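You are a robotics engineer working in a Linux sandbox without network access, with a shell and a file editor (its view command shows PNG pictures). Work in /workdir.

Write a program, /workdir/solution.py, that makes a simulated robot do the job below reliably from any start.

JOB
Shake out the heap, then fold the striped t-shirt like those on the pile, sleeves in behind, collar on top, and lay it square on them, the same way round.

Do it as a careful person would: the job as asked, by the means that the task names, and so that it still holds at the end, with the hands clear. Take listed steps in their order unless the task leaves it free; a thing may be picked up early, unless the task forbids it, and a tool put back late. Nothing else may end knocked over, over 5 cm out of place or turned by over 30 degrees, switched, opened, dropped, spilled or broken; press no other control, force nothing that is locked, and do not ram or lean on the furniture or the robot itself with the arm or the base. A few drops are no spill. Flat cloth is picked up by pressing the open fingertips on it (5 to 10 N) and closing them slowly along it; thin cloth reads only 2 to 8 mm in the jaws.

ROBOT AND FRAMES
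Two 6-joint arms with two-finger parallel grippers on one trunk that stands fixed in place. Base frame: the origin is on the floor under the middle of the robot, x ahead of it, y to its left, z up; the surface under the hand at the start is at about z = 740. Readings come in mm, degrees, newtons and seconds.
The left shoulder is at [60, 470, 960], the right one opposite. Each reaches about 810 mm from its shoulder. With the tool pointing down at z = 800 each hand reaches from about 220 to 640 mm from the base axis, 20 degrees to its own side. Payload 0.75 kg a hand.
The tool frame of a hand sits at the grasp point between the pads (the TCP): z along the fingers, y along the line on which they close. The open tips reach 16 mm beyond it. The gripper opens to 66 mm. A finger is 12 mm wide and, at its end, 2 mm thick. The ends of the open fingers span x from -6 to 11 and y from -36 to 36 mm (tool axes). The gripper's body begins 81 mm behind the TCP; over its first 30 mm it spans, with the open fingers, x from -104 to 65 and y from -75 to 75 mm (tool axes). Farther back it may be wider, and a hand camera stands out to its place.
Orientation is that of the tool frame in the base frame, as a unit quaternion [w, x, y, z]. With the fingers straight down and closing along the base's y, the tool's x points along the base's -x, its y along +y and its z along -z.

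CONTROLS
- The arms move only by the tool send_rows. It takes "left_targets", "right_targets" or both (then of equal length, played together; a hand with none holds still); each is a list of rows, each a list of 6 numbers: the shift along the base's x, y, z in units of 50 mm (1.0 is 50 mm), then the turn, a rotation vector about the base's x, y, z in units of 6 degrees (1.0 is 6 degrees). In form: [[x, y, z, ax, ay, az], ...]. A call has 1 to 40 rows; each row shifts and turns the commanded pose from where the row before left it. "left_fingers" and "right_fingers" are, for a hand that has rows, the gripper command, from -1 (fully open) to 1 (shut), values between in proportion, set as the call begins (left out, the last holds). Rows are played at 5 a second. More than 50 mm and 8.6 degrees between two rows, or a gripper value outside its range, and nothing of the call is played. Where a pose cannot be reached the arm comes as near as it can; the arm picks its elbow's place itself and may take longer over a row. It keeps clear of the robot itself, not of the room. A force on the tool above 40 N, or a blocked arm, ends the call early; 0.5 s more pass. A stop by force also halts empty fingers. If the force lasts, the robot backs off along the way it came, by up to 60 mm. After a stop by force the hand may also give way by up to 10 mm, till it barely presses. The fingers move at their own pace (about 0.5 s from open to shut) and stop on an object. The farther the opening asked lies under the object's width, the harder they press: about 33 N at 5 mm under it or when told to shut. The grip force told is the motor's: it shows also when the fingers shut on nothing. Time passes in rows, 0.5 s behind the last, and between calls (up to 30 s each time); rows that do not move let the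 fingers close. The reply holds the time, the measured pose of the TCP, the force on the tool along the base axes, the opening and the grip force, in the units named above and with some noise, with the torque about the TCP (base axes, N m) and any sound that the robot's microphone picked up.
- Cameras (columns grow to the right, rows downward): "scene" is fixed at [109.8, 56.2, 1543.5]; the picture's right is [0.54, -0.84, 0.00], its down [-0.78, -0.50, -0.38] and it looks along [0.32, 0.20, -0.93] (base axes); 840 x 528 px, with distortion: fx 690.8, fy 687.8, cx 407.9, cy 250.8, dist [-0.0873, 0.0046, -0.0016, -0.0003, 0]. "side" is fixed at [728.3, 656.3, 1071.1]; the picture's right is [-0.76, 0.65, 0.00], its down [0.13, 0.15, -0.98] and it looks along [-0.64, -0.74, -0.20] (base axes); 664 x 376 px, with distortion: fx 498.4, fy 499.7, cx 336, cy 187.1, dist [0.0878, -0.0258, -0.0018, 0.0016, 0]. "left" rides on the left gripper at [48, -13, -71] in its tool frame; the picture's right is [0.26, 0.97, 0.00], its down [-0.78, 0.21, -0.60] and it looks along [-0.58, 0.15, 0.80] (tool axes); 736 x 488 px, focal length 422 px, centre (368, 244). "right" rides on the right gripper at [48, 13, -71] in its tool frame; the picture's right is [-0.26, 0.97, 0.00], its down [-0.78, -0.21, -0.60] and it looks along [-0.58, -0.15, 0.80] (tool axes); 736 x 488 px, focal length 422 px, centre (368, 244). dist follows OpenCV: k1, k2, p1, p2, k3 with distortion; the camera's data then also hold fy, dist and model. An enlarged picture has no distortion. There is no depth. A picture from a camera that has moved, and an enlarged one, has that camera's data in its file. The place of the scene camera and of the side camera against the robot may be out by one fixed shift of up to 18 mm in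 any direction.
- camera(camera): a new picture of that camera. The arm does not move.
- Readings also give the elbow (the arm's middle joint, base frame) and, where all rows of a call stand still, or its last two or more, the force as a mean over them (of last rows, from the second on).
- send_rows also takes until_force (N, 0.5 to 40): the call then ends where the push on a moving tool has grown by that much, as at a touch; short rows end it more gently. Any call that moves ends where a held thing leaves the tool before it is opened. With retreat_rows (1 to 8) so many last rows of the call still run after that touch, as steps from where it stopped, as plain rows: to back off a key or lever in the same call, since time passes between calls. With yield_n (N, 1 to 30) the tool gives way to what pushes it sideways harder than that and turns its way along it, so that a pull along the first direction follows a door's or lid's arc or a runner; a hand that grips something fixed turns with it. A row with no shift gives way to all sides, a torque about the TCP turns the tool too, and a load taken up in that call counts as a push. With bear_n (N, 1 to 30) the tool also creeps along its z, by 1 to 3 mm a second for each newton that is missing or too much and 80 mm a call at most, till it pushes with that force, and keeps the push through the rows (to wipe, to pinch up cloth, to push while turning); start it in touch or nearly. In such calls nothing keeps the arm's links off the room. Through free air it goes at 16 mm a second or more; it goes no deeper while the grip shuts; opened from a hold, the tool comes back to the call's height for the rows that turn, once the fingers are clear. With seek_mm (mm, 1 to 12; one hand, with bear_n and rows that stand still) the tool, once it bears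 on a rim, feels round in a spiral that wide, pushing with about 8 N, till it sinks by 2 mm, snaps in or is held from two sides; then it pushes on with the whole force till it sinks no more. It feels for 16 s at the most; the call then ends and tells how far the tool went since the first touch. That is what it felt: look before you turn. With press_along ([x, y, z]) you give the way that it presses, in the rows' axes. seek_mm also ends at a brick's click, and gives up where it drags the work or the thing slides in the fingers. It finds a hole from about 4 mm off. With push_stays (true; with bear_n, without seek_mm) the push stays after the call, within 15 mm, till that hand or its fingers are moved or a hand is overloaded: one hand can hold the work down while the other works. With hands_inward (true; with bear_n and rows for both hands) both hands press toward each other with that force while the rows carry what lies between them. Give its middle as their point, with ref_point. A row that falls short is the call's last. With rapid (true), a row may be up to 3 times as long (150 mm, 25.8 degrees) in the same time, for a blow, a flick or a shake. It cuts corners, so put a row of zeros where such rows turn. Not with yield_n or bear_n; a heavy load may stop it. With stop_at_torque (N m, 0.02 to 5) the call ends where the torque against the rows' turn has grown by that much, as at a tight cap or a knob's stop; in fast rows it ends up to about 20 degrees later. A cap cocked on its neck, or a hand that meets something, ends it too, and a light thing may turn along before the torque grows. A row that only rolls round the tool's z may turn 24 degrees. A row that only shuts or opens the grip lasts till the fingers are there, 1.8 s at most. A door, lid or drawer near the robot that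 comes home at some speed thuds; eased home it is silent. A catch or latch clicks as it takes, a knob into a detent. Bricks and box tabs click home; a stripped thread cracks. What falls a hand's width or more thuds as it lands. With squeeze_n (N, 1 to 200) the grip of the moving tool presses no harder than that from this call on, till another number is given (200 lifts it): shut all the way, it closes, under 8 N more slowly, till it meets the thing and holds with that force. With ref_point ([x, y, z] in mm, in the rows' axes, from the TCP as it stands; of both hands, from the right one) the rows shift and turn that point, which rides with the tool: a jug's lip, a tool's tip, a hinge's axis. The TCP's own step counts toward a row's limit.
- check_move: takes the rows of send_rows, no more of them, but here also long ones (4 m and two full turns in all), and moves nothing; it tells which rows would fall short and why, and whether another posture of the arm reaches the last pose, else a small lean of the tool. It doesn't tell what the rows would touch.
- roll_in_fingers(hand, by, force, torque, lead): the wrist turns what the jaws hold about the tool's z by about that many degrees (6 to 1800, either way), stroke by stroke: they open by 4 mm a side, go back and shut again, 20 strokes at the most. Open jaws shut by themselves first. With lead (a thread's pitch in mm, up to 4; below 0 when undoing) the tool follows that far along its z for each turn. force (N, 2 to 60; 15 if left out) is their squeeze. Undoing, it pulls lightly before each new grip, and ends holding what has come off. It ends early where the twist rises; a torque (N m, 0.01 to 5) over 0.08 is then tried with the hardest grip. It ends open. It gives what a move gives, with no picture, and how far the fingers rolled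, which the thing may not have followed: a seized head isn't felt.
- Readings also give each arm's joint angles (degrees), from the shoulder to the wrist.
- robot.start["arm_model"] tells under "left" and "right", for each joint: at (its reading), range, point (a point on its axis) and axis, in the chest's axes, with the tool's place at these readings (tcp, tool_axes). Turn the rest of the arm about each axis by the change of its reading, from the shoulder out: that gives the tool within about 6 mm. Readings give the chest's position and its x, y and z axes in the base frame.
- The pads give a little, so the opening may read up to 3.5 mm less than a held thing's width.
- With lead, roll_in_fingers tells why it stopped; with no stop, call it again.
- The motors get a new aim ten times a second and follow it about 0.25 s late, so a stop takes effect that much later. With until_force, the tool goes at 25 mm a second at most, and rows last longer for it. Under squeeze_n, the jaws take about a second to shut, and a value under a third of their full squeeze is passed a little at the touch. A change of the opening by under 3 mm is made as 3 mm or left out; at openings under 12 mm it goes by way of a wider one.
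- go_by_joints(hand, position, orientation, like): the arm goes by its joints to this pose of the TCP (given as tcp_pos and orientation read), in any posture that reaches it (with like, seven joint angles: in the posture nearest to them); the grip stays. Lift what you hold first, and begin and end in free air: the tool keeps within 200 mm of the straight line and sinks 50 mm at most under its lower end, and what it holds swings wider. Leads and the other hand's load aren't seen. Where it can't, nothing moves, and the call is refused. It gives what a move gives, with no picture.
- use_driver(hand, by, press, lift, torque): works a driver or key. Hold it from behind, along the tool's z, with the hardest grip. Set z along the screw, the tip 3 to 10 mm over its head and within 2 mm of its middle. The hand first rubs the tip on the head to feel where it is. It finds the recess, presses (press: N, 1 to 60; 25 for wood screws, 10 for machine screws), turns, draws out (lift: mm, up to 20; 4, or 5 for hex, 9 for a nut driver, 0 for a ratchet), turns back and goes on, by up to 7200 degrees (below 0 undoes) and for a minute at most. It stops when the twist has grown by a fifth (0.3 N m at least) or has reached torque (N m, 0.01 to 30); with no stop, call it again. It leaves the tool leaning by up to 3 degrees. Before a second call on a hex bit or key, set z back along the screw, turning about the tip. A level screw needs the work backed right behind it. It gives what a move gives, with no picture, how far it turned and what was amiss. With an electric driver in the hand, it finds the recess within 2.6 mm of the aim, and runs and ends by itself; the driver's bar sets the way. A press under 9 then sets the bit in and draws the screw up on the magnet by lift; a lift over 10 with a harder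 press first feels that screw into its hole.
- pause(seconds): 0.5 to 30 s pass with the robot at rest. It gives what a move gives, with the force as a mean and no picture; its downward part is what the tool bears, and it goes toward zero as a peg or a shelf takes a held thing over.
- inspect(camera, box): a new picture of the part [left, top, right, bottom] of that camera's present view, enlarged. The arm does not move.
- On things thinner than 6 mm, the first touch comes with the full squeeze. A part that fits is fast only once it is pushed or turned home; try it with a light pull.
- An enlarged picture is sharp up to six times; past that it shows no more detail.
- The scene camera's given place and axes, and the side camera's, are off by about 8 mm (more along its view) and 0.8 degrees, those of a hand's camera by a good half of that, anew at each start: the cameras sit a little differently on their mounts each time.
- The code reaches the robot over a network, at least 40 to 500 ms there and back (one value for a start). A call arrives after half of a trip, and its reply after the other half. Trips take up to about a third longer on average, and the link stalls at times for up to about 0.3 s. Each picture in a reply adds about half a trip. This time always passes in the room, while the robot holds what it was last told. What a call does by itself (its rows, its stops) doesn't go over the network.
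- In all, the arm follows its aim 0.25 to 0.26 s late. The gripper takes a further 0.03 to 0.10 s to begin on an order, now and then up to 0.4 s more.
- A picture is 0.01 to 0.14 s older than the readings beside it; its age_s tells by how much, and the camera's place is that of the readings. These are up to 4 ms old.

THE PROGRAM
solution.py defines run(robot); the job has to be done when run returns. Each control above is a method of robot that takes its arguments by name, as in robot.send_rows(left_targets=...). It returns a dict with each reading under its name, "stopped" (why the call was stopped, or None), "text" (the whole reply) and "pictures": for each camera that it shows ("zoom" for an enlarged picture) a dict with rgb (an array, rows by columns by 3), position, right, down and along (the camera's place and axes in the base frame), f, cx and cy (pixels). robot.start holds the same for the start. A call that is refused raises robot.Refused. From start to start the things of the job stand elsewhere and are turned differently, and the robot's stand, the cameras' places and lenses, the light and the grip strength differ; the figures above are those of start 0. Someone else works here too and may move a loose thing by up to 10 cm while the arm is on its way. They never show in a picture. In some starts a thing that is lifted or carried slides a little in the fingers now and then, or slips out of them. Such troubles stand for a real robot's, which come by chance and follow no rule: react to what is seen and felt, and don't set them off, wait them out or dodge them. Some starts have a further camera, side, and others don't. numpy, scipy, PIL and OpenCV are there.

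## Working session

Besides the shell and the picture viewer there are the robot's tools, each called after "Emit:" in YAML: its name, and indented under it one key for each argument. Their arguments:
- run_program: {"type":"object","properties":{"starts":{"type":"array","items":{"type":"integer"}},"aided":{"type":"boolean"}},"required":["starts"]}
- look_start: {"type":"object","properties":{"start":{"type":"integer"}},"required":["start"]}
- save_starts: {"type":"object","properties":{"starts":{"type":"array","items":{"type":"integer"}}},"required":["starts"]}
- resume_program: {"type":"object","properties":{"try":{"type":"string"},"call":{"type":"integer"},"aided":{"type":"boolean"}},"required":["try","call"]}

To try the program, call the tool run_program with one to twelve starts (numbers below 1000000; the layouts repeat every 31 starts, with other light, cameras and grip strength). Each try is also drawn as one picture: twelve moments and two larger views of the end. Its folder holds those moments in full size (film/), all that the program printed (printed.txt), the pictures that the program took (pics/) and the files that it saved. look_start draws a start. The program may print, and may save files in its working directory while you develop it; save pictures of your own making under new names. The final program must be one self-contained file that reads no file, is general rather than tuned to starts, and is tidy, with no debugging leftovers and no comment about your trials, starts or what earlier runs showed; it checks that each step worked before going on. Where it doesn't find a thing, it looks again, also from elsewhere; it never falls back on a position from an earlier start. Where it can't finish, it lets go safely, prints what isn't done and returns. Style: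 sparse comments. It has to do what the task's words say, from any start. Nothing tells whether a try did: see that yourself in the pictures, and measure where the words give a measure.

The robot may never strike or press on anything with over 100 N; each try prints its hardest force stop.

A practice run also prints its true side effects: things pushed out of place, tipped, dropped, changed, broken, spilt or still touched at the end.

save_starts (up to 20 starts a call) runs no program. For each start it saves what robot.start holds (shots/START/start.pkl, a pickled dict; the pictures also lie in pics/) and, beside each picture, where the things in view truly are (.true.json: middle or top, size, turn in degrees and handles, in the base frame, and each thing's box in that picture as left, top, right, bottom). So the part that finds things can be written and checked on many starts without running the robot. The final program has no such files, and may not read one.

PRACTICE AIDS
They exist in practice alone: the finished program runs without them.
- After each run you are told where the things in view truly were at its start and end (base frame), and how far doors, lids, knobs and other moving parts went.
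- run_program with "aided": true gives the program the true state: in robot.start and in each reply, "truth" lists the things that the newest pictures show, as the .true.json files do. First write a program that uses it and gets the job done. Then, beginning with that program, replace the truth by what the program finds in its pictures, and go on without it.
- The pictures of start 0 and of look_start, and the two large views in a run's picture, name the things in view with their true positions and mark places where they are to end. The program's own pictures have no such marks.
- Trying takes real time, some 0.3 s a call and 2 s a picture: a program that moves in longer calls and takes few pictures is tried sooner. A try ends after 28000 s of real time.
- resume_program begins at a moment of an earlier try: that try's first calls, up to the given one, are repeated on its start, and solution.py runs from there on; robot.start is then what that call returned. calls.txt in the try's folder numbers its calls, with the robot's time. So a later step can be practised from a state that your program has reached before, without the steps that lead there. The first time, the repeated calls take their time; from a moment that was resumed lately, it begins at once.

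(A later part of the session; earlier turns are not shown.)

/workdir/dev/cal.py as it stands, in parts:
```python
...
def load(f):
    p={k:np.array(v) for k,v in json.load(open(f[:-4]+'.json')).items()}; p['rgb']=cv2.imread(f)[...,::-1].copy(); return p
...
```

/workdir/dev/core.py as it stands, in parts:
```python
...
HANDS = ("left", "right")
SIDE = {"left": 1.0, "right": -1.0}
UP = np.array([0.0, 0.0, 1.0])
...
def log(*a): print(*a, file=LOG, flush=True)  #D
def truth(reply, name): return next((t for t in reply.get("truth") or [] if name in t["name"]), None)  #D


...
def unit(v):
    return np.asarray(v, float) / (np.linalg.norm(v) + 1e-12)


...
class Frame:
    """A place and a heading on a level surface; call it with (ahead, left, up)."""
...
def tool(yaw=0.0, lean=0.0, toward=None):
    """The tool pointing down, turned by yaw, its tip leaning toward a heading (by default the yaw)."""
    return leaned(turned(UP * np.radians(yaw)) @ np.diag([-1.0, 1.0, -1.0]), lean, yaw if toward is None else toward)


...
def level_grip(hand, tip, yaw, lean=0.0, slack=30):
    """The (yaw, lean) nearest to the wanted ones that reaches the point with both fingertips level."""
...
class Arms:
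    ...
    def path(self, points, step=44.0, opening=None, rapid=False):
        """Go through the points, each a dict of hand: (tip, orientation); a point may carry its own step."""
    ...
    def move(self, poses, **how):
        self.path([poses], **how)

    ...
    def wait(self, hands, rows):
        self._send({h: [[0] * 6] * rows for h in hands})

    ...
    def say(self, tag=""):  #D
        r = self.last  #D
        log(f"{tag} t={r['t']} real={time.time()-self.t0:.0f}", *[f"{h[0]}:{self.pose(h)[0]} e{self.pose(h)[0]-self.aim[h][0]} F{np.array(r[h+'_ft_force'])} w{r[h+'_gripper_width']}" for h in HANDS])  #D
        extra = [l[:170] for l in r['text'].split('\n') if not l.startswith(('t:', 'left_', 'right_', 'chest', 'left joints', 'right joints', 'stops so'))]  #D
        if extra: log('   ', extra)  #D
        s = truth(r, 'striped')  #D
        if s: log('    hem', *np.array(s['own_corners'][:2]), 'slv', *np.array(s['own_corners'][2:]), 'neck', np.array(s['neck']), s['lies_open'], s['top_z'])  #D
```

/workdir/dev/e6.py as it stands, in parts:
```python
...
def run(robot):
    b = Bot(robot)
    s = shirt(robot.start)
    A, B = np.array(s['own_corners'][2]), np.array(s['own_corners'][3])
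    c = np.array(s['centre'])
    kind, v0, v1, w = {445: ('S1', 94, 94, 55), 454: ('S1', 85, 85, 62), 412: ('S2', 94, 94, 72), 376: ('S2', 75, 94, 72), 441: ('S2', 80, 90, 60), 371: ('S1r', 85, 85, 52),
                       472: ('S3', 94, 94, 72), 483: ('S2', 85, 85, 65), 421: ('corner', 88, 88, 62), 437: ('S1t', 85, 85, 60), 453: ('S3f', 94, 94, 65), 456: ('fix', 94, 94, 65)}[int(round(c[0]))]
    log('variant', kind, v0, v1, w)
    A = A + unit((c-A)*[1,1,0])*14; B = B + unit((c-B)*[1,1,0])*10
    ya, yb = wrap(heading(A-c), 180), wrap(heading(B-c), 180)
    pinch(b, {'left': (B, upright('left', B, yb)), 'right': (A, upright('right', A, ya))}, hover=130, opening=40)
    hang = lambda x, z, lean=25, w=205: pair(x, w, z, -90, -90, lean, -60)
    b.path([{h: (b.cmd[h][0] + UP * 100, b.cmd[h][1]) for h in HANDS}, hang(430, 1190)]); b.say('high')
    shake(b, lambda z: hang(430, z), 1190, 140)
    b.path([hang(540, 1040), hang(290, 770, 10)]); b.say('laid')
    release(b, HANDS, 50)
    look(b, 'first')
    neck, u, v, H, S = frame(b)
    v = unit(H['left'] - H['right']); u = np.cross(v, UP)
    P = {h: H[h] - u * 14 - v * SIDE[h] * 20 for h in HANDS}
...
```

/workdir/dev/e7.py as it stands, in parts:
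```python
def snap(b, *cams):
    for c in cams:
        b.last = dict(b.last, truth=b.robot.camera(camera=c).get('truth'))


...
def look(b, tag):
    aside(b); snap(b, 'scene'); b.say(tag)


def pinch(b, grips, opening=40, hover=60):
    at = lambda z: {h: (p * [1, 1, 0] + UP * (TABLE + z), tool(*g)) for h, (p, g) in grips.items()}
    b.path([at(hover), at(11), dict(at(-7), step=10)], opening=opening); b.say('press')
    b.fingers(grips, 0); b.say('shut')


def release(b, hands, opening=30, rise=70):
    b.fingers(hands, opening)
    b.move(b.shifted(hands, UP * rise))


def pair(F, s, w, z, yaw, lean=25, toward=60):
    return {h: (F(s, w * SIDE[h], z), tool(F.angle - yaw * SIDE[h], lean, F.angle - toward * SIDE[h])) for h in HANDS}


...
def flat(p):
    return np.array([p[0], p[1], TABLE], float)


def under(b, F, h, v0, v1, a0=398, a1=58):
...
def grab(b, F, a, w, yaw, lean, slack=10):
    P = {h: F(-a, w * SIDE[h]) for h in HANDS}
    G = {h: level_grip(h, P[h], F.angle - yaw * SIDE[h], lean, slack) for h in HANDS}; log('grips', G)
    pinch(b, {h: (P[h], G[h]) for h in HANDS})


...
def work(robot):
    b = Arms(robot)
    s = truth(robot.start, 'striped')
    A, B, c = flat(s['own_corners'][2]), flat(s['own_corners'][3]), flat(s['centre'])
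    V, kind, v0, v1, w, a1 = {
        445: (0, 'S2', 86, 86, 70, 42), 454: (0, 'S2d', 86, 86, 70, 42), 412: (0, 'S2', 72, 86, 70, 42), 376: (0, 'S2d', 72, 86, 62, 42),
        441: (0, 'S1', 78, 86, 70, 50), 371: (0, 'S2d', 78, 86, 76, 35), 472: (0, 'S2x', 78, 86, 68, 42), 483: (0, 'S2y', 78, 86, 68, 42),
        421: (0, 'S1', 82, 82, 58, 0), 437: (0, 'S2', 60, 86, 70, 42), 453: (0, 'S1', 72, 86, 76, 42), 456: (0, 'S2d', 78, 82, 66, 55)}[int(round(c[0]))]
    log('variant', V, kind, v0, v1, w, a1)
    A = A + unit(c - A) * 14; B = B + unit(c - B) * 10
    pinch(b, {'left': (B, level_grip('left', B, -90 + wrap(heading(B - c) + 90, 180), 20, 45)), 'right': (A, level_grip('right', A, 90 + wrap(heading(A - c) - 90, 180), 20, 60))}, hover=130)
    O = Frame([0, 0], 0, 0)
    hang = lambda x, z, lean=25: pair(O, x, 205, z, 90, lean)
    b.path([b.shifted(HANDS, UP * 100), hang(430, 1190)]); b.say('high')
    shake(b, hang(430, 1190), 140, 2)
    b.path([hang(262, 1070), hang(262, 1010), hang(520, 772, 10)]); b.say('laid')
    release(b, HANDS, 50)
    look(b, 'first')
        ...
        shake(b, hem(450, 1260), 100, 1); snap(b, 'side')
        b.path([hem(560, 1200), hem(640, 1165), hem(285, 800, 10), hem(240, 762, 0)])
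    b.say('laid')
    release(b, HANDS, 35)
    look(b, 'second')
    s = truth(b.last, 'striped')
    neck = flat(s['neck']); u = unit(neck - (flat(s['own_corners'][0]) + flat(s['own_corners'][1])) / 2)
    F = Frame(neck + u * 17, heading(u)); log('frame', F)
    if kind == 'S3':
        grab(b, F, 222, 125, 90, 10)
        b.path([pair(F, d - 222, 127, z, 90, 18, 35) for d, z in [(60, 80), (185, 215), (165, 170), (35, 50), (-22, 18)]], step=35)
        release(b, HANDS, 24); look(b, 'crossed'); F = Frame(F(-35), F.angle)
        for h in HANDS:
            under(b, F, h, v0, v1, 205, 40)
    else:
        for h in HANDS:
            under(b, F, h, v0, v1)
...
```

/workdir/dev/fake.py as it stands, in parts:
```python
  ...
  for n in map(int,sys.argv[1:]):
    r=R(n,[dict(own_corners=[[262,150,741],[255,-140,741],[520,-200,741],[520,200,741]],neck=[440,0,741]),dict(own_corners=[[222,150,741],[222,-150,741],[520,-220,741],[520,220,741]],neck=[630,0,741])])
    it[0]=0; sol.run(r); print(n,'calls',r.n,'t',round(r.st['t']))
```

View /workdir/view/a.jpg

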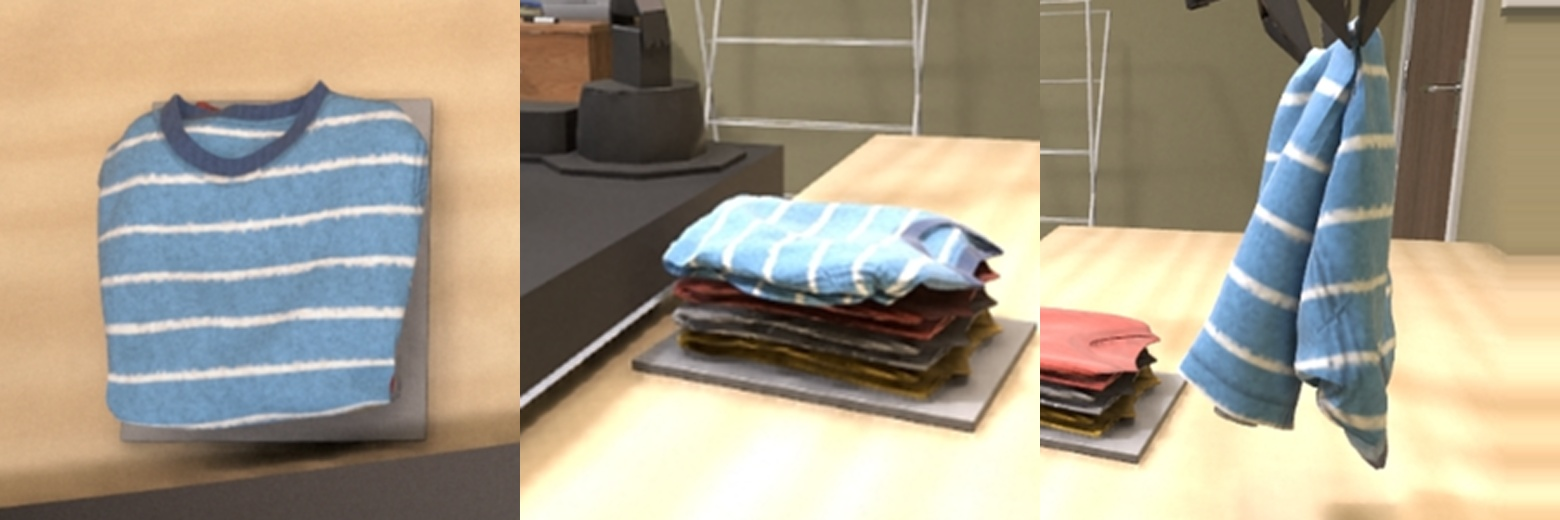

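```bash
cd /workdir; python3 -c "
import json
for t in json.load(open('shots/13/pics/000_scene.true.json'))['things']:
    if 't-shirt' in t['name']: print(t)
"; grep -n "S3\|kind" runs/013_start21/solution.py | head -20; for s in 21 27; do grep -A1 -E "^(variant|strip|placed|bundle|!!)" runs/014_start$s/log.txt | cut -c1-200; done; cat runs/014_start13/calls.txt | sed -n 20,64p | cut -c1-100
```

```text
{'name': 'striped t-shirt', 'centre': [441.0, 90.0, 772.0], 'corners': [[351.0, 159.0, 744.0], [466.0, -35.0, 748.0], [530.0, 28.0, 742.0], [389.0, 201.0, 743.0]], 'top_z': 851.0, 'own_corners': [[362.0, 100.0, 741.0], [435.0, 95.0, 741.0], [471.0, -16.0, 741.0], [401.0, 176.0, 741.0]], 'lies_open': 0.21, 'neck': [519.0, 52.0, 745.0], 'box': [261, 154, 444, 308]}
{'name': 'folded red t-shirt', 'centre': [357.0, 420.0, 801.0], 'size': [189.0, 229.0, 21.0], 'yaw': -79.0, 'tilt': 0, 'foot_top_z': [790.0, 811.0], 'box': [-22, 229, 156, 433]}
{'name': 'folded grey t-shirt', 'centre': [364.0, 421.0, 780.0], 'size': [189.0, 229.0, 21.0], 'yaw': -78.0, 'tilt': 0, 'foot_top_z': [767.0, 792.0], 'box': [20, 229, 165, 434]}
{'name': 'folded yellow t-shirt', 'centre': [360.0, 420.0, 759.0], 'size': [189.0, 229.0, 21.0], 'yaw': -79.0, 'tilt': 0, 'foot_top_z': [749.0, 770.0], 'box': [57, 236, 165, 428]}
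{'name': 't-shirt board', 'centre': [361.0, 419.0, 744.0], 'size': [215.0, 255.0, 9.0], 'yaw': -79.0, 'tilt': 0, 'foot_top_z': [740.0, 749.0], 'box': [6, 221, 195, 461]}
variant 0 S1 82 82 58 0
press t=5.0 real=16 l:[366.  60. 744.] e[ 1.  1. 11.] F[-1.  2. 11.] w40.0 r:[473. -84. 751.] e[-0.  1. 18.] F[-4. -3. 14.] w39.7
--
strip t=84.9 real=670 l:[ 379.  338. 1041.] e[-1. -2. -9.] F[ 1. -1. -6.] w22.1 r:[ 385. -334. 1048.] e[ 5.  6. -2.] F[13.  7.  4.] w21.6
    hem [223.   8. 742.] [212. -24. 746.] slv [533. -58. 746.] [547.  20. 745.] neck [635.  -2. 742.] 0.47 779.0
--
placed t=122.3 real=828 l:[244. 306. 835.] e[-1.  2.  2.] F[10. -2. -4.] w0.0 r:[260. 180. 824.] e[ 6. -4. -9.] F[ 9. 24.  2.] w3.2
    hem [502. 113. 744.] [455. 158. 824.] slv [394. 188. 825.] [482. 189. 750.] neck [510. 205. 804.] 0.26 859.0
bundle t=131.3 real=861 l:[ 297.  697. 1053.] e[-3. -3.  3.] F[-7. -7. -7.] w24.0 r:[ 304. -396. 1101.] e[4. 4. 1.] F[ 3.  2. -5.] w24.3
    hem [502. 113. 744.] [457. 158. 821.] slv [395. 187. 824.] [482. 188. 750.] neck [512. 205. 795.] 0.26 855.0
variant 0 S1 72 86 76 42
press t=4.5 real=14 l:[414.  86. 745.] e[-3. -2. 12.] F[-2.  1. 12.] w40.0 r:[478. -79. 745.] e[-2.  2. 12.] F[ 0.  1. 10.] w39.7
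--
strip t=86.9 real=707 l:[ 379.  342. 1043.] e[-1.  2. -7.] F[ 0.  0. -7.] w21.8 r:[ 386. -337. 1051.] e[6. 3. 1.] F[13.  5.  5.] w22.0
    hem [221. -14. 741.] [227.   5. 746.] slv [529. -56. 747.] [521.  30. 747.] neck [609. -20. 742.] 0.45 777.0
--
!! t=109.3 real=749 l:[408.  66. 751.] e[-0.  0. 18.] F[-4.  3.  6.] w2.3 r:[402. -91. 742.] e[ 2. -5.  9.] F[-0.  1.  1.] w0.0
    ['stopped in row 1 (right hand): the force on the tool passed its limit at 40 N (the readings are from after the stop); the commanded pose is now the measured one']
20 58.7 s camera
21 64.0 s send_rows
22 70.1 s send_rows
23 74.7 s send_rows
24 76.1 s send_rows
25 77.4 s send_rows
26 80.6 s send_rows
27 84.9 s send_rows
28 90.9 s send_rows
29 95.5 s send_rows
30 96.9 s send_rows
31 98.3 s send_rows
32 101.8 s send_rows
33 102.4 s camera
34 105.3 s send_rows
35 105.9 s camera
36 110.2 s send_rows
37 114.0 s send_rows
38 115.9 s send_rows
39 119.5 s send_rows
40 120.0 s camera
41 122.4 s send_rows
42 122.9 s camera
43 127.3 s send_rows
44 133.3 s send_rows
45 136.6 s send_rows
46 137.0 s camera
47 142.1 s send_rows
48 144.0 s send_rows
49 145.3 s send_rows
50 149.2 s send_rows
51 152.7 s send_rows
52 153.2 s camera
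53 153.9 s camera
54 159.1 s send_rows
55 163.1 s send_rows
56 164.9 s send_rows
57 168.4 s send_rows
58 169.0 s camera
```

```bash
cd /workdir; python3 - <<'E'
s=open('dev/e7.py').read()
head=s[:s.index("    V, kind, v0, v1, w, a1 = {")]
mid=s[s.index("    A = A + unit(c - A) * 14"):s.index("    if kind == 'S3':")]
var='''    V = 0
    kind, v0, v1, w = {
        445: ('S1', 84, 84, 70), 454: ('S1', 84, 84, 56), 412: ('S1', 84, 84, 46), 376: ('S1', 68, 86, 50),
        441: ('S1', 78, 86, 60), 371: ('S1', 72, 72, 56), 472: ('S1', 72, 72, 46), 483: ('S1', 88, 72, 56),
        421: ('S1', 78, 78, 78), 437: ('S3', 80, 80, 40), 453: ('S3', 80, 80, 60), 456: ('S3', 80, 80, 50)}[int(round(c[0]))]
    log('variant', kind, v0, v1, w)
'''
tail='''
    T = Frame((420, 0), 0)
    if kind == 'S3':
        T = Frame((370, 0), 0)
        grab(b, F, 222, 120, 90, 20)
        b.path([pair(F, s, 120, z, 90, 25, 75) for s, z in [(-160, 90), (-105, 260)]], step=35); snap(b, 'side')
        b.path([pair(T, s, 120, z, 90, 25, 70) for s, z in [(125, 250), (118, 205), (0, 85), (-98, 22)]], step=35)
        release(b, HANDS, 24); look(b, 'RESULT crossed')
        s = truth(b.last, 'striped'); F = Frame(flat(s['neck']) + u * 17, 0)
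        for h in HANDS:
            k = SIDE[h]; o = HANDS[h == 'left']
            P = {h: F(-66, v1 * k), o: F(-205, v0 * k)}
            G = {h: (-45 * k, 14), o: (45 * k, 26)}
            pinch(b, {g: (P[g], G[g]) for g in HANDS}, opening=w)
            pts = [(-55, 70), (-125, 135), (-115, 105), (-55, 50), (-4, 26)]
            b.path([{g: (P[g] + F.left * k * d + UP * z, tool(G[g][0], 30, -80 * SIDE[g])) for g in HANDS} for d, z in pts], step=30); b.say('under')
            release(b, HANDS, 24); look(b, 'RESULT side'); snap(b, 'side')
        return
    for h in HANDS:
        under(b, F, h, v0, v1)
    snap(b, 'scene'); b.say('RESULT strip')
    s = truth(b.last, 'striped'); F = Frame(flat(s['neck']) + u * 17, F.angle); log('frame', F)
    two = lambda G, s, w, z, lean=30: pair(G, s, w, z, -90, lean, 80)
    pinch(b, {'left': (F(-222, w), (F.angle + 90, -5)), 'right': (F(-222, -w), (F.angle - 90, -28))})
    b.path([two(F, -160, w + 2, 90, 24), two(F, -85, w + 2, 280)], step=35)
    low = max(26, w - 32)
    lays = [[(125, w + 2, 250), (118, w + 2, 205), (0, w + 2, 85), (-98, w + 2, 22)],
            [(125, w + 2, 250, 55), (118, w + 2, 205, 55), (0, w + 2, 85, 50), (-98, w + 2, 22)],
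            [(125, low, 250, 40), (118, low, 205, 40), (0, low, 85, 35), (-98, w + 2, 22)],
            [(125, w + 2, 250), (118, w + 2, 205), (60, w + 2, 170), (-60, w + 2, 120), (-170, w + 2, 22)],
            [(125, low, 250, 40), (118, low, 205, 40), (70, low, 155, 40), (0, w + 2, 85), (-98, w + 2, 22)]]
    for i, lay in enumerate(lays):
        b.move(two(T, *lay[0]), step=35); b.wait(HANDS, 2)
        if i < 3: snap(b, 'side')
        b.path([two(T, *p) for p in lay[1:]], step=35)
        if i < len(lays) - 1:
            snap(b, 'scene'); b.say(f'RESULT lay{i}')
            b.path([two(T, 0, w + 2, 110), two(T, 110, w + 2, 260)], step=35)
    release(b, HANDS, 24); look(b, 'RESULT released'); snap(b, 'side')
    s = truth(b.last, 'striped'); F = Frame(flat(s['neck']) + u * 17, 0)
    pinch(b, {h: (F(-62, 80 * SIDE[h]), level_grip(h, F(-62, 80 * SIDE[h]), -30 * SIDE[h], 20)) for h in HANDS}, opening=40)
    b.path([pair(F, -62, w, z, 30, 35, 70) for w, z in [(62, 50), (50, 85), (55, 55), (80, 30)]], step=25)
    release(b, HANDS, 24); look(b, 'RESULT tucked'); snap(b, 'side')
'''
open('dev/e10.py','w').write(head+var+mid+tail)
E
cat dev/core.py dev/e10.py > solution.py; python3 dev/fake.py 5 9 22 | cut -c1-150; cat /tmp/log.txt | grep -i -A8 traceback
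```

```text
call 18 margin 12 right [249, 84, 749] low 781 ('left', 32) gap 102 plate 0
call 19 margin 12 right [249, 84, 749] low 781 ('left', 32) gap 117 plate 0
call 20 margin 12 right [247, 77, 774] low 800 ('left', 32) gap 112 plate 0
call 21 margin 12 right [247, 77, 774] low 809 ('left', 28) gap 165 plate 0
call 24 margin 12 left [249, -84, 749] low 781 ('right', 32) gap 102 plate 0
call 25 margin 12 left [249, -84, 749] low 781 ('right', 32) gap 117 plate 0
call 26 margin 12 left [247, -77, 774] low 800 ('right', 32) gap 112 plate 0
call 27 margin 12 left [247, -77, 774] low 809 ('right', 28) gap 165 plate 0
call 47 margin 23 left [540, 80, 981] low 794 ('right', 30) gap 126 plate -17
5 calls 60 t 124
call 18 margin 12 right [249, 84, 749] low 781 ('left', 32) gap 102 plate 0
call 19 margin 12 right [249, 84, 749] low 781 ('left', 32) gap 117 plate 0
call 20 margin 12 right [247, 77, 774] low 800 ('left', 32) gap 112 plate 0
call 21 margin 12 right [247, 77, 774] low 809 ('left', 28) gap 165 plate 0
call 24 margin 12 left [249, -84, 749] low 781 ('right', 32) gap 102 plate 0
call 25 margin 12 left [249, -84, 749] low 781 ('right', 32) gap 117 plate 0
call 26 margin 12 left [247, -77, 774] low 800 ('right', 32) gap 112 plate 0
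call 27 margin 12 left [247, -77, 774] low 809 ('right', 28) gap 165 plate 0
call 30 margin 31 left [425, 47, 749] low 770 ('right', 28) gap 28 plate 153
call 31 margin 31 left [425, 47, 749] low 770 ('right', 28) gap 28 plate 166
call 47 margin 17 left [540, 56, 981] low 794 ('right', 30) gap 78 plate -17
9 calls 60 t 124
call 25 margin 12 right [437, 75, 747] low 790 ('right', 27) gap 9 plate 145
call 26 margin 12 right [437, 75, 747] low 790 ('right', 27) gap 11 plate 152
call 27 margin 12 left [578, 33, 803] low 809 ('right', 27) gap 3 plate 158
call 28 margin 15 left [580, 84, 780] low 819 ('right', 30) gap 8 plate 179
call 29 margin 22 left [580, 84, 815] low 854 ('right', 30) gap 8 plate 179
call 31 margin 12 left [437, -75, 747] low 790 ('left', 27) gap 9 plate 145
call 32 margin 12 left [437, -75, 747] low 790 ('left', 27) gap 11 plate 152
call 33 margin 12 right [578, -33, 803] low 809 ('left', 27) gap 3 plate 158
call 34 margin 15 right [580, -84, 780] low 819 ('right', 30) gap 8 plate 179
call 35 margin 22 right [580, -84, 815] low 854 ('right', 30) gap 8 plate 179
22 calls 36 t 79
```

```bash
cd /workdir; sed -i 's/(-60, w + 2, 120), (-170, w + 2, 22)/(-50, w + 2, 120), (-148, w + 2, 22)/; s/G = {h: (-45 \* k, 14), o: (45 \* k, 26)}/G = {h: (-100 * k, 26), o: (70 * k, 30)}/; s/P = {h: F(-66, v1 \* k), o: F(-205, v0 \* k)}/P = {h: F(-58, v1 * k), o: F(-208, v0 * k)}/' dev/e10.py
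sed -i 's/neck=\[630,0,741\])\])/neck=[630,0,741])]+([dict(neck=[470,0,741])] if n==22 else []))/' dev/fake.py
cat dev/core.py dev/e10.py > solution.py; python3 dev/fake.py 9 22 | cut -c1-150 | awk '$4<8 || $NF<0 || $(NF-2)<50 || /calls|EXC/'
```

```text
call 30 margin 31 left [425, 47, 749] low 770 ('right', 28) gap 28 plate 153
call 31 margin 31 left [425, 47, 749] low 770 ('right', 28) gap 28 plate 166
9 calls 60 t 124
call 25 margin 46 right [276, 72, 747] low 785 ('right', 30) gap 60 plate -3
call 26 margin 46 right [276, 72, 747] low 785 ('right', 30) gap 60 plate -3
call 31 margin 46 left [276, -72, 747] low 785 ('left', 30) gap 60 plate -3
call 32 margin 46 left [276, -72, 747] low 785 ('left', 30) gap 60 plate -3
22 calls 36 t 80
```

```bash
cd /workdir; sed -i 's/T = Frame((370, 0), 0)/T = Frame((382, 0), 0)/' dev/e10.py; cat dev/core.py dev/e10.py > solution.py
```

```text
(no output)
```

Emit:
run_program:
  starts: [5,8,9,10,13,20,2,6,21,22,27,28]
  aided: true

```text
start 5: the program ran to its end; ended at 152 s after 75 calls; force stops 0; side effects: none; picture: runs/016_start5/film.png
truly, at the start (base frame, mm): striped t-shirt middle [445.0, -12.0, 772.0], its own corners (two of the hem, then the upper outer ends) [[366.0, -1.0, 741.0], [439.0, -8.0, 741.0], [474.0, -119.0, 741.0], [406.0, 74.0, 741.0]], the middle of its top edge [522.0, -51.0, 745.0], 20% lying open; folded red t-shirt middle [372.0, 438.0, 801.0], turned -95.0 degrees; yo-yo middle [240.0, -320.0, 755.0], turned 90.0 degrees; folded grey t-shirt middle [375.0, 429.0, 780.0], turned -94.0 degrees; folded yellow t-shirt middle [375.0, 438.0, 759.0], turned -96.0 degrees; t-shirt board middle [375.0, 437.0, 744.0], turned -95.0 degrees; green shorts middle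 [423.0, -419.0, 768.0], its own corners (two of the hem, then the upper outer ends) [[377.0, -402.0, 741.0], [404.0, -511.0, 741.0], [454.0, -472.0, 743.0], [471.0, -435.0, 741.0]], the middle of its top edge [543.0, -430.0, 756.0], 25% lying open
truly, at the end (base frame, mm): striped t-shirt middle [413.0, -4.0, 754.0], its own corners (two of the hem, then the upper outer ends) [[521.0, 44.0, 747.0], [479.0, -86.0, 742.0], [474.0, -29.0, 753.0], [442.0, 5.0, 753.0]], the middle of its top edge [518.0, -3.0, 742.0], 29% lying open; folded red t-shirt middle [372.0, 438.0, 801.0], turned -95.0 degrees; folded grey t-shirt middle [375.0, 429.0, 780.0], turned -94.0 degrees; green shorts middle [423.0, -419.0, 768.0], its own corners (two of the hem, then the upper outer ends) [[377.0, -402.0, 741.0], [404.0, -511.0, 741.0], [454.0, -472.0, 743.0], [471.0, -435.0, 741.0]], the middle of its top edge [543.0, -430.0, 756.0], 25% lying open; folded yellow t-shirt middle [375.0, 438.0, 759.0], turned -96.0 degrees; t-shirt board middle [375.0, 437.0, 744.0], turned -95.0 degrees; yo-yo middle [240.0, -320.0, 755.0], turned 90.0 degrees

start 8: the program ran to its end; ended at 172 s after 75 calls; force stops 0; side effects: none; picture: runs/016_start8/film.png
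truly, at the start (base frame, mm): striped t-shirt middle [454.0, 79.0, 772.0], its own corners (two of the hem, then the upper outer ends) [[376.0, 64.0, 741.0], [447.0, 81.0, 741.0], [515.0, -13.0, 741.0], [390.0, 148.0, 741.0]], the middle of its top edge [540.0, 66.0, 745.0], 20% lying open; folded red t-shirt middle [320.0, 440.0, 801.0], turned -88.0 degrees; folded grey t-shirt middle [327.0, 438.0, 780.0], turned -87.0 degrees; yo-yo middle [240.0, -320.0, 755.0], turned 90.0 degrees; folded yellow t-shirt middle [323.0, 440.0, 759.0], turned -89.0 degrees; t-shirt board middle [323.0, 439.0, 744.0], turned -88.0 degrees; green shorts middle [423.0, -419.0, 768.0], its own corners (two of the hem, then the upper outer ends) [[377.0, -402.0, 741.0], [404.0, -511.0, 741.0], [454.0, -472.0, 743.0], [471.0, -435.0, 741.0]], the middle of its top edge [543.0, -430.0, 756.0], 25% lying open; whistle middle [213.0, -441.0, 749.0], turned -98.0 degrees
truly, at the end (base frame, mm): striped t-shirt middle [412.0, 6.0, 753.0], its own corners (two of the hem, then the upper outer ends) [[492.0, 14.0, 747.0], [484.0, -79.0, 745.0], [465.0, -14.0, 756.0], [459.0, -2.0, 752.0]], the middle of its top edge [530.0, 13.0, 742.0], 31% lying open; folded red t-shirt middle [320.0, 440.0, 801.0], turned -88.0 degrees; folded grey t-shirt middle [327.0, 438.0, 780.0], turned -87.0 degrees; green shorts middle [423.0, -419.0, 768.0], its own corners (two of the hem, then the upper outer ends) [[377.0, -402.0, 741.0], [404.0, -511.0, 741.0], [454.0, -472.0, 743.0], [471.0, -435.0, 741.0]], the middle of its top edge [543.0, -430.0, 756.0], 25% lying open; folded yellow t-shirt middle [323.0, 440.0, 759.0], turned -89.0 degrees; t-shirt board middle [323.0, 439.0, 744.0], turned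 -88.0 degrees; yo-yo middle [240.0, -320.0, 755.0], turned 90.0 degrees; whistle middle [213.0, -441.0, 749.0], turned -98.0 degrees

start 9: the program ran to its end; ended at 188 s after 75 calls; force stops 0; side effects: none; picture: runs/016_start9/film.png
truly, at the start (base frame, mm): striped t-shirt middle [412.0, 65.0, 772.0], its own corners (two of the hem, then the upper outer ends) [[333.0, 72.0, 741.0], [406.0, 70.0, 741.0], [447.0, -40.0, 741.0], [369.0, 149.0, 741.0]], the middle of its top edge [492.0, 30.0, 745.0], 20% lying open; yo-yo middle [240.0, -320.0, 755.0], turned 90.0 degrees; green shorts middle [423.0, -419.0, 768.0], its own corners (two of the hem, then the upper outer ends) [[378.0, -402.0, 741.0], [404.0, -511.0, 741.0], [454.0, -472.0, 743.0], [471.0, -435.0, 741.0]], the middle of its top edge [543.0, -429.0, 756.0], 25% lying open; folded red t-shirt middle [342.0, 409.0, 801.0], turned -99.0 degrees; folded grey t-shirt middle [345.0, 398.0, 780.0], turned -98.0 degrees; folded yellow t-shirt middle [345.0, 409.0, 759.0], turned -100.0 degrees; whistle middle [213.0, -441.0, 749.0], turned -98.0 degrees; t-shirt board middle [346.0, 408.0, 744.0], turned -99.0 degrees
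truly, at the end (base frame, mm): striped t-shirt middle [409.0, 0.0, 756.0], its own corners (two of the hem, then the upper outer ends) [[457.0, 103.0, 742.0], [436.0, -35.0, 741.0], [454.0, -8.0, 760.0], [466.0, 28.0, 741.0]], the middle of its top edge [515.0, 9.0, 742.0], 29% lying open; folded red t-shirt middle [342.0, 409.0, 801.0], turned -99.0 degrees; folded grey t-shirt middle [345.0, 398.0, 780.0], turned -98.0 degrees; folded yellow t-shirt middle [345.0, 409.0, 759.0], turned -100.0 degrees; green shorts middle [423.0, -419.0, 768.0], its own corners (two of the hem, then the upper outer ends) [[378.0, -402.0, 741.0], [404.0, -511.0, 741.0], [454.0, -472.0, 743.0], [471.0, -435.0, 741.0]], the middle of its top edge [543.0, -429.0, 756.0], 25% lying open; t-shirt board middle [346.0, 408.0, 744.0], turned -99.0 degrees; yo-yo middle [240.0, -320.0, 755.0], turned 90.0 degrees; whistle middle [213.0, -441.0, 749.0], turned -98.0 degrees

start 10: the program ran to its end; ended at 153 s after 75 calls; force stops 0; side effects: none; picture: runs/016_start10/film.png
truly, at the start (base frame, mm): striped t-shirt middle [376.0, 78.0, 772.0], its own corners (two of the hem, then the upper outer ends) [[297.0, 77.0, 741.0], [370.0, 82.0, 741.0], [422.0, -22.0, 741.0], [324.0, 157.0, 741.0]], the middle of its top edge [459.0, 52.0, 745.0], 20% lying open; folded red t-shirt middle [379.0, 439.0, 801.0], turned -78.0 degrees; folded grey t-shirt middle [386.0, 441.0, 780.0], turned -78.0 degrees; folded yellow t-shirt middle [382.0, 440.0, 759.0], turned -79.0 degrees; t-shirt board middle [383.0, 439.0, 744.0], turned -78.0 degrees; yo-yo middle [240.0, -320.0, 755.0], turned 90.0 degrees; green shorts middle [423.0, -419.0, 768.0], its own corners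 (two of the hem, then the upper outer ends) [[377.0, -402.0, 741.0], [404.0, -511.0, 741.0], [454.0, -472.0, 743.0], [471.0, -435.0, 741.0]], the middle of its top edge [543.0, -430.0, 756.0], 25% lying open
truly, at the end (base frame, mm): striped t-shirt middle [412.0, 6.0, 753.0], its own corners (two of the hem, then the upper outer ends) [[487.0, 11.0, 746.0], [477.0, -22.0, 747.0], [441.0, -16.0, 759.0], [467.0, 6.0, 747.0]], the middle of its top edge [524.0, 20.0, 742.0], 28% lying open; folded red t-shirt middle [379.0, 439.0, 801.0], turned -78.0 degrees; folded grey t-shirt middle [386.0, 441.0, 780.0], turned -78.0 degrees; green shorts middle [423.0, -419.0, 768.0], its own corners (two of the hem, then the upper outer ends) [[377.0, -402.0, 741.0], [404.0, -511.0, 741.0], [454.0, -472.0, 743.0], [471.0, -435.0, 741.0]], the middle of its top edge [543.0, -430.0, 756.0], 25% lying open; folded yellow t-shirt middle [382.0, 440.0, 759.0], turned -79.0 degrees; t-shirt board middle [383.0, 439.0, 744.0], turned -78.0 degrees; yo-yo middle [240.0, -320.0, 755.0], turned 90.0 degrees; whistle middle [213.0, -441.0, 749.0], turned -98.0 degrees

start 13: the program ran to its end; ended at 195 s after 75 calls; force stops 0; side effects: none; picture: runs/016_start13/film.png
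truly, at the start (base frame, mm): striped t-shirt middle [441.0, 90.0, 772.0], its own corners (two of the hem, then the upper outer ends) [[362.0, 100.0, 741.0], [435.0, 95.0, 741.0], [471.0, -16.0, 741.0], [401.0, 176.0, 741.0]], the middle of its top edge [519.0, 52.0, 745.0], 21% lying open; folded red t-shirt middle [357.0, 420.0, 801.0], turned -79.0 degrees; folded grey t-shirt middle [364.0, 421.0, 780.0], turned -78.0 degrees; folded yellow t-shirt middle [360.0, 420.0, 759.0], turned -79.0 degrees; t-shirt board middle [361.0, 419.0, 744.0], turned -79.0 degrees; yo-yo middle [240.0, -320.0, 755.0], turned 90.0 degrees; green shorts middle [423.0, -419.0, 768.0], its own corners (two of the hem, then the upper outer ends) [[378.0, -402.0, 741.0], [404.0, -511.0, 741.0], [454.0, -472.0, 743.0], [471.0, -435.0, 741.0]], the middle of its top edge [543.0, -429.0, 756.0], 25% lying open; whistle middle [213.0, -441.0, 749.0], turned -98.0 degrees
truly, at the end (base frame, mm): striped t-shirt middle [423.0, 2.0, 753.0], its own corners (two of the hem, then the upper outer ends) [[496.0, -9.0, 747.0], [494.0, -103.0, 745.0], [484.0, -39.0, 758.0], [475.0, 13.0, 756.0]], the middle of its top edge [530.0, 34.0, 742.0], 33% lying open; folded red t-shirt middle [357.0, 420.0, 801.0], turned -79.0 degrees; folded grey t-shirt middle [364.0, 421.0, 780.0], turned -78.0 degrees; green shorts middle [423.0, -419.0, 768.0], its own corners (two of the hem, then the upper outer ends) [[378.0, -402.0, 741.0], [404.0, -511.0, 741.0], [454.0, -472.0, 743.0], [471.0, -435.0, 741.0]], the middle of its top edge [543.0, -429.0, 756.0], 25% lying open; folded yellow t-shirt middle [360.0, 420.0, 759.0], turned -79.0 degrees; t-shirt board middle [361.0, 419.0, 744.0], turned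 -79.0 degrees; yo-yo middle [240.0, -320.0, 755.0], turned 90.0 degrees; whistle middle [213.0, -441.0, 749.0], turned -98.0 degrees

start 20: the program ran to its end; ended at 162 s after 75 calls; force stops 0; side effects: none; picture: runs/016_start20/film.png
truly, at the start (base frame, mm): striped t-shirt middle [371.0, 9.0, 772.0], its own corners (two of the hem, then the upper outer ends) [[292.0, 14.0, 741.0], [365.0, 13.0, 741.0], [408.0, -95.0, 741.0], [326.0, 92.0, 741.0]], the middle of its top edge [452.0, -24.0, 745.0], 20% lying open; yo-yo middle [240.0, -320.0, 755.0], turned 90.0 degrees; folded red t-shirt middle [396.0, 425.0, 801.0], turned -99.0 degrees; green shorts middle [423.0, -419.0, 768.0], its own corners (two of the hem, then the upper outer ends) [[377.0, -402.0, 741.0], [404.0, -511.0, 741.0], [454.0, -472.0, 743.0], [471.0, -435.0, 741.0]], the middle of its top edge [543.0, -430.0, 756.0], 25% lying open; folded grey t-shirt middle [399.0, 414.0, 780.0], turned -99.0 degrees; folded yellow t-shirt middle [399.0, 425.0, 759.0], turned -100.0 degrees; whistle middle [213.0, -441.0, 749.0], turned -98.0 degrees; t-shirt board middle [399.0, 424.0, 744.0], turned -99.0 degrees
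truly, at the end (base frame, mm): striped t-shirt middle [410.0, -2.0, 755.0], its own corners (two of the hem, then the upper outer ends) [[497.0, 60.0, 750.0], [484.0, -38.0, 744.0], [446.0, 3.0, 748.0], [489.0, 11.0, 747.0]], the middle of its top edge [519.0, 9.0, 742.0], 28% lying open; folded red t-shirt middle [396.0, 425.0, 801.0], turned -99.0 degrees; folded grey t-shirt middle [399.0, 414.0, 780.0], turned -99.0 degrees; green shorts middle [423.0, -419.0, 768.0], its own corners (two of the hem, then the upper outer ends) [[377.0, -402.0, 741.0], [404.0, -511.0, 741.0], [454.0, -472.0, 743.0], [471.0, -435.0, 741.0]], the middle of its top edge [543.0, -430.0, 756.0], 25% lying open; folded yellow t-shirt middle [399.0, 425.0, 759.0], turned -100.0 degrees; t-shirt board middle [399.0, 424.0, 744.0], turned -99.0 degrees; yo-yo middle [240.0, -320.0, 755.0], turned 90.0 degrees; whistle middle [213.0, -441.0, 749.0], turned -98.0 degrees

start 2: the program ran to its end; ended at 163 s after 75 calls; force stops 0; side effects: none; picture: runs/016_start2/film.png
truly, at the start (base frame, mm): striped t-shirt middle [472.0, 54.0, 772.0], its own corners (two of the hem, then the upper outer ends) [[396.0, 77.0, 741.0], [467.0, 59.0, 741.0], [485.0, -56.0, 741.0], [447.0, 145.0, 741.0]], the middle of its top edge [543.0, 4.0, 745.0], 20% lying open; yo-yo middle [240.0, -320.0, 755.0], turned 90.0 degrees; folded red t-shirt middle [311.0, 448.0, 801.0], turned -84.0 degrees; folded grey t-shirt middle [318.0, 449.0, 780.0], turned -83.0 degrees; folded yellow t-shirt middle [314.0, 448.0, 759.0], turned -85.0 degrees; t-shirt board middle [315.0, 447.0, 744.0], turned -84.0 degrees
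truly, at the end (base frame, mm): striped t-shirt middle [409.0, 5.0, 756.0], its own corners (two of the hem, then the upper outer ends) [[452.0, 88.0, 758.0], [467.0, -80.0, 743.0], [423.0, 2.0, 756.0], [505.0, 31.0, 751.0]], the middle of its top edge [514.0, 1.0, 742.0], 27% lying open; folded red t-shirt middle [311.0, 448.0, 801.0], turned -84.0 degrees; green shorts middle [423.0, -419.0, 768.0], its own corners (two of the hem, then the upper outer ends) [[377.0, -402.0, 741.0], [404.0, -511.0, 741.0], [454.0, -472.0, 743.0], [471.0, -435.0, 741.0]], the middle of its top edge [543.0, -430.0, 756.0], 25% lying open; folded grey t-shirt middle [318.0, 449.0, 780.0], turned -83.0 degrees; folded yellow t-shirt middle [314.0, 448.0, 759.0], turned -85.0 degrees; yo-yo middle [240.0, -320.0, 755.0], turned 90.0 degrees; t-shirt board middle [315.0, 447.0, 744.0], turned -84.0 degrees; whistle middle [213.0, -441.0, 749.0], turned -98.0 degrees

start 6: the program ran to its end; ended at 151 s after 75 calls; force stops 0; side effects: none; picture: runs/016_start6/film.png
truly, at the start (base frame, mm): striped t-shirt middle [483.0, -6.0, 772.0], its own corners (two of the hem, then the upper outer ends) [[404.0, -3.0, 741.0], [477.0, -2.0, 741.0], [522.0, -109.0, 741.0], [436.0, 76.0, 741.0]], the middle of its top edge [564.0, -37.0, 745.0], 21% lying open; folded red t-shirt middle [387.0, 466.0, 801.0], turned -73.0 degrees; folded grey t-shirt middle [393.0, 464.0, 780.0], turned -72.0 degrees; folded yellow t-shirt middle [390.0, 467.0, 759.0], turned -74.0 degrees; t-shirt board middle [391.0, 466.0, 744.0], turned -73.0 degrees; green shorts middle [423.0, -419.0, 768.0], its own corners (two of the hem, then the upper outer ends) [[377.0, -402.0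, 741.0], [404.0, -511.0, 741.0], [454.0, -472.0, 743.0], [471.0, -435.0, 741.0]], the middle of its top edge [543.0, -430.0, 756.0], 25% lying open; whistle middle [213.0, -441.0, 749.0], turned -98.0 degrees
truly, at the end (base frame, mm): striped t-shirt middle [413.0, 8.0, 755.0], its own corners (two of the hem, then the upper outer ends) [[501.0, 47.0, 742.0], [488.0, -38.0, 742.0], [449.0, -20.0, 754.0], [436.0, 19.0, 755.0]], the middle of its top edge [523.0, -6.0, 742.0], 28% lying open; folded red t-shirt middle [387.0, 466.0, 801.0], turned -73.0 degrees; green shorts middle [423.0, -419.0, 768.0], its own corners (two of the hem, then the upper outer ends) [[377.0, -402.0, 741.0], [404.0, -511.0, 741.0], [454.0, -472.0, 743.0], [471.0, -435.0, 741.0]], the middle of its top edge [543.0, -430.0, 756.0], 25% lying open; folded grey t-shirt middle [393.0, 464.0, 780.0], turned -72.0 degrees; folded yellow t-shirt middle [390.0, 467.0, 759.0], turned -74.0 degrees; yo-yo middle [240.0, -320.0, 755.0], turned 90.0 degrees; t-shirt board middle [391.0, 466.0, 744.0], turned -73.0 degrees; whistle middle [213.0, -441.0, 749.0], turned -98.0 degrees

start 21: the program ran to its end; ended at 89 s after 35 calls; force stops 1, the hardest at 46 N; side effects: kid tee is still touched; picture: runs/016_start21/film.png
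truly, at the start (base frame, mm): striped t-shirt middle [421.0, -4.0, 772.0], its own corners (two of the hem, then the upper outer ends) [[343.0, -18.0, 741.0], [414.0, -2.0, 741.0], [481.0, -97.0, 741.0], [358.0, 66.0, 741.0]], the middle of its top edge [507.0, -17.0, 745.0], 21% lying open; yo-yo middle [240.0, -320.0, 755.0], turned 90.0 degrees; folded red t-shirt middle [380.0, 468.0, 801.0], turned -120.0 degrees; folded grey t-shirt middle [379.0, 466.0, 780.0], turned -120.0 degrees; green shorts middle [423.0, -419.0, 768.0], its own corners (two of the hem, then the upper outer ends) [[377.0, -402.0, 741.0], [404.0, -511.0, 741.0], [454.0, -472.0, 743.0], [471.0, -435.0, 741.0]], the middle of its top edge [543.0, -430.0, 756.0], 25% lying open; folded yellow t-shirt middle [382.0, 467.0, 759.0], turned -121.0 degrees; t-shirt board middle [382.0, 465.0, 744.0], turned -120.0 degrees; whistle middle [213.0, -441.0, 749.0], turned -98.0 degrees
truly, at the end (base frame, mm): striped t-shirt middle [438.0, 2.0, 750.0], its own corners (two of the hem, then the upper outer ends) [[233.0, 19.0, 741.0], [209.0, -24.0, 742.0], [524.0, -49.0, 748.0], [523.0, 23.0, 750.0]], the middle of its top edge [630.0, -4.0, 742.0], 44% lying open; yo-yo middle [240.0, -320.0, 755.0], turned 90.0 degrees; green shorts middle [423.0, -419.0, 768.0], its own corners (two of the hem, then the upper outer ends) [[377.0, -402.0, 741.0], [404.0, -511.0, 741.0], [454.0, -472.0, 743.0], [471.0, -435.0, 741.0]], the middle of its top edge [543.0, -430.0, 756.0], 25% lying open; folded grey t-shirt middle [379.0, 466.0, 780.0], turned -120.0 degrees; folded yellow t-shirt middle [382.0, 467.0, 759.0], turned -121.0 degrees; t-shirt board middle [382.0, 465.0, 744.0], turned -120.0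 degrees; folded red t-shirt middle [380.0, 468.0, 801.0], turned -120.0 degrees; whistle middle [213.0, -441.0, 749.0], turned -98.0 degrees
EXC

start 22: the program ran to its end; ended at 123 s after 45 calls; force stops 0; side effects: none; picture: runs/016_start22/film.png
truly, at the start (base frame, mm): striped t-shirt middle [437.0, 51.0, 772.0], its own corners (two of the hem, then the upper outer ends) [[361.0, 74.0, 741.0], [432.0, 56.0, 741.0], [449.0, -59.0, 741.0], [412.0, 142.0, 741.0]], the middle of its top edge [508.0, 0.0, 745.0], 21% lying open; yo-yo middle [240.0, -320.0, 755.0], turned 90.0 degrees; folded red t-shirt middle [334.0, 426.0, 801.0], turned -64.0 degrees; folded grey t-shirt middle [339.0, 419.0, 780.0], turned -63.0 degrees; folded yellow t-shirt middle [336.0, 427.0, 759.0], turned -65.0 degrees; green shorts middle [423.0, -419.0, 768.0], its own corners (two of the hem, then the upper outer ends) [[377.0, -402.0, 741.0], [404.0, -511.0, 741.0], [454.0, -472.0, 743.0], [471.0, -435.0, 741.0]], the middle of its top edge [543.0, -430.0, 756.0], 25% lying open; t-shirt board middle [337.0, 427.0, 744.0], turned -64.0 degrees; whistle middle [213.0, -441.0, 749.0], turned -98.0 degrees
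truly, at the end (base frame, mm): striped t-shirt middle [357.0, -19.0, 754.0], its own corners (two of the hem, then the upper outer ends) [[402.0, 93.0, 748.0], [448.0, -136.0, 742.0], [391.0, -107.0, 743.0], [384.0, 97.0, 748.0]], the middle of its top edge [460.0, -9.0, 764.0], 31% lying open; folded red t-shirt middle [334.0, 426.0, 801.0], turned -64.0 degrees; folded grey t-shirt middle [339.0, 419.0, 780.0], turned -63.0 degrees; green shorts middle [423.0, -419.0, 768.0], its own corners (two of the hem, then the upper outer ends) [[377.0, -402.0, 741.0], [404.0, -511.0, 741.0], [454.0, -472.0, 743.0], [471.0, -435.0, 741.0]], the middle of its top edge [543.0, -430.0, 756.0], 25% lying open; folded yellow t-shirt middle [336.0, 427.0, 759.0], turned -65.0 degrees; t-shirt board middle [337.0, 427.0, 744.0], turned -64.0 degrees; yo-yo middle [240.0, -320.0, 755.0], turned 90.0 degrees; whistle middle [213.0, -441.0, 749.0], turned -98.0 degrees

start 27: the program ran to its end; ended at 60 s after 23 calls; force stops 0; side effects: kid tee is still touched; picture: runs/016_start27/film.png
truly, at the start (base frame, mm): striped t-shirt middle [453.0, 12.0, 772.0], its own corners (two of the hem, then the upper outer ends) [[374.0, 21.0, 741.0], [447.0, 16.0, 741.0], [484.0, -94.0, 741.0], [412.0, 97.0, 741.0]], the middle of its top edge [531.0, -25.0, 745.0], 20% lying open; yo-yo middle [240.0, -320.0, 755.0], turned 90.0 degrees; folded red t-shirt middle [395.0, 439.0, 801.0], turned -65.0 degrees; folded grey t-shirt middle [400.0, 432.0, 780.0], turned -65.0 degrees; green shorts middle [423.0, -419.0, 768.0], its own corners (two of the hem, then the upper outer ends) [[377.0, -402.0, 741.0], [404.0, -511.0, 741.0], [454.0, -472.0, 743.0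], [471.0, -435.0, 741.0]], the middle of its top edge [543.0, -430.0, 756.0], 25% lying open; folded yellow t-shirt middle [397.0, 440.0, 759.0], turned -66.0 degrees; t-shirt board middle [398.0, 440.0, 744.0], turned -66.0 degrees; whistle middle [213.0, -441.0, 749.0], turned -98.0 degrees
truly, at the end (base frame, mm): striped t-shirt middle [468.0, 3.0, 756.0], its own corners (two of the hem, then the upper outer ends) [[330.0, 200.0, 742.0], [253.0, -99.0, 752.0], [519.0, -155.0, 747.0], [511.0, 190.0, 749.0]], the middle of its top edge [630.0, -21.0, 742.0], 76% lying open; green shorts middle [423.0, -419.0, 768.0], its own corners (two of the hem, then the upper outer ends) [[377.0, -402.0, 741.0], [404.0, -511.0, 741.0], [454.0, -472.0, 743.0], [471.0, -435.0, 741.0]], the middle of its top edge [543.0, -430.0, 756.0], 25% lying open; yo-yo middle [240.0, -320.0, 755.0], turned 90.0 degrees; folded grey t-shirt middle [400.0, 432.0, 780.0], turned -65.0 degrees; folded red t-shirt middle [395.0, 439.0, 801.0], turned -65.0 degrees; folded yellow t-shirt middle [397.0, 440.0, 759.0], turned -66.0 degrees; t-shirt board middle [398.0, 440.0, 744.0], turned -66.0 degrees; whistle middle [213.0, -441.0, 749.0], turned -98.0 degrees
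EXC

start 28: the program ran to its end; ended at 104 s after 45 calls; force stops 0; side effects: none; picture: runs/016_start28/film.png
truly, at the start (base frame, mm): striped t-shirt middle [456.0, -15.0, 772.0], its own corners (two of the hem, then the upper outer ends) [[377.0, -16.0, 741.0], [450.0, -11.0, 741.0], [501.0, -115.0, 741.0], [405.0, 65.0, 741.0]], the middle of its top edge [539.0, -41.0, 745.0], 21% lying open; yo-yo middle [240.0, -320.0, 755.0], turned 90.0 degrees; folded red t-shirt middle [333.0, 418.0, 801.0], turned -61.0 degrees; green shorts middle [423.0, -419.0, 768.0], its own corners (two of the hem, then the upper outer ends) [[378.0, -402.0, 741.0], [404.0, -511.0, 741.0], [454.0, -472.0, 743.0], [471.0, -435.0, 741.0]], the middle of its top edge [543.0, -429.0, 756.0], 25% lying open; folded grey t-shirt middle [338.0, 412.0, 780.0], turned -60.0 degrees; folded yellow t-shirt middle [335.0, 419.0, 759.0], turned -62.0 degrees; whistle middle [213.0, -441.0, 749.0], turned -98.0 degrees; t-shirt board middle [336.0, 419.0, 744.0], turned -61.0 degrees
truly, at the end (base frame, mm): striped t-shirt middle [369.0, 18.0, 751.0], its own corners (two of the hem, then the upper outer ends) [[481.0, 141.0, 745.0], [435.0, -106.0, 742.0], [387.0, -97.0, 744.0], [383.0, 101.0, 745.0]], the middle of its top edge [471.0, 2.0, 742.0], 35% lying open; folded red t-shirt middle [333.0, 418.0, 801.0], turned -61.0 degrees; folded grey t-shirt middle [338.0, 412.0, 780.0], turned -60.0 degrees; green shorts middle [423.0, -419.0, 768.0], its own corners (two of the hem, then the upper outer ends) [[378.0, -402.0, 741.0], [404.0, -511.0, 741.0], [454.0, -472.0, 743.0], [471.0, -435.0, 741.0]], the middle of its top edge [543.0, -429.0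, 756.0], 25% lying open; folded yellow t-shirt middle [335.0, 419.0, 759.0], turned -62.0 degrees; t-shirt board middle [336.0, 419.0, 744.0], turned -61.0 degrees; yo-yo middle [240.0, -320.0, 755.0], turned 90.0 degrees; whistle middle [213.0, -441.0, 749.0], turned -98.0 degrees
```

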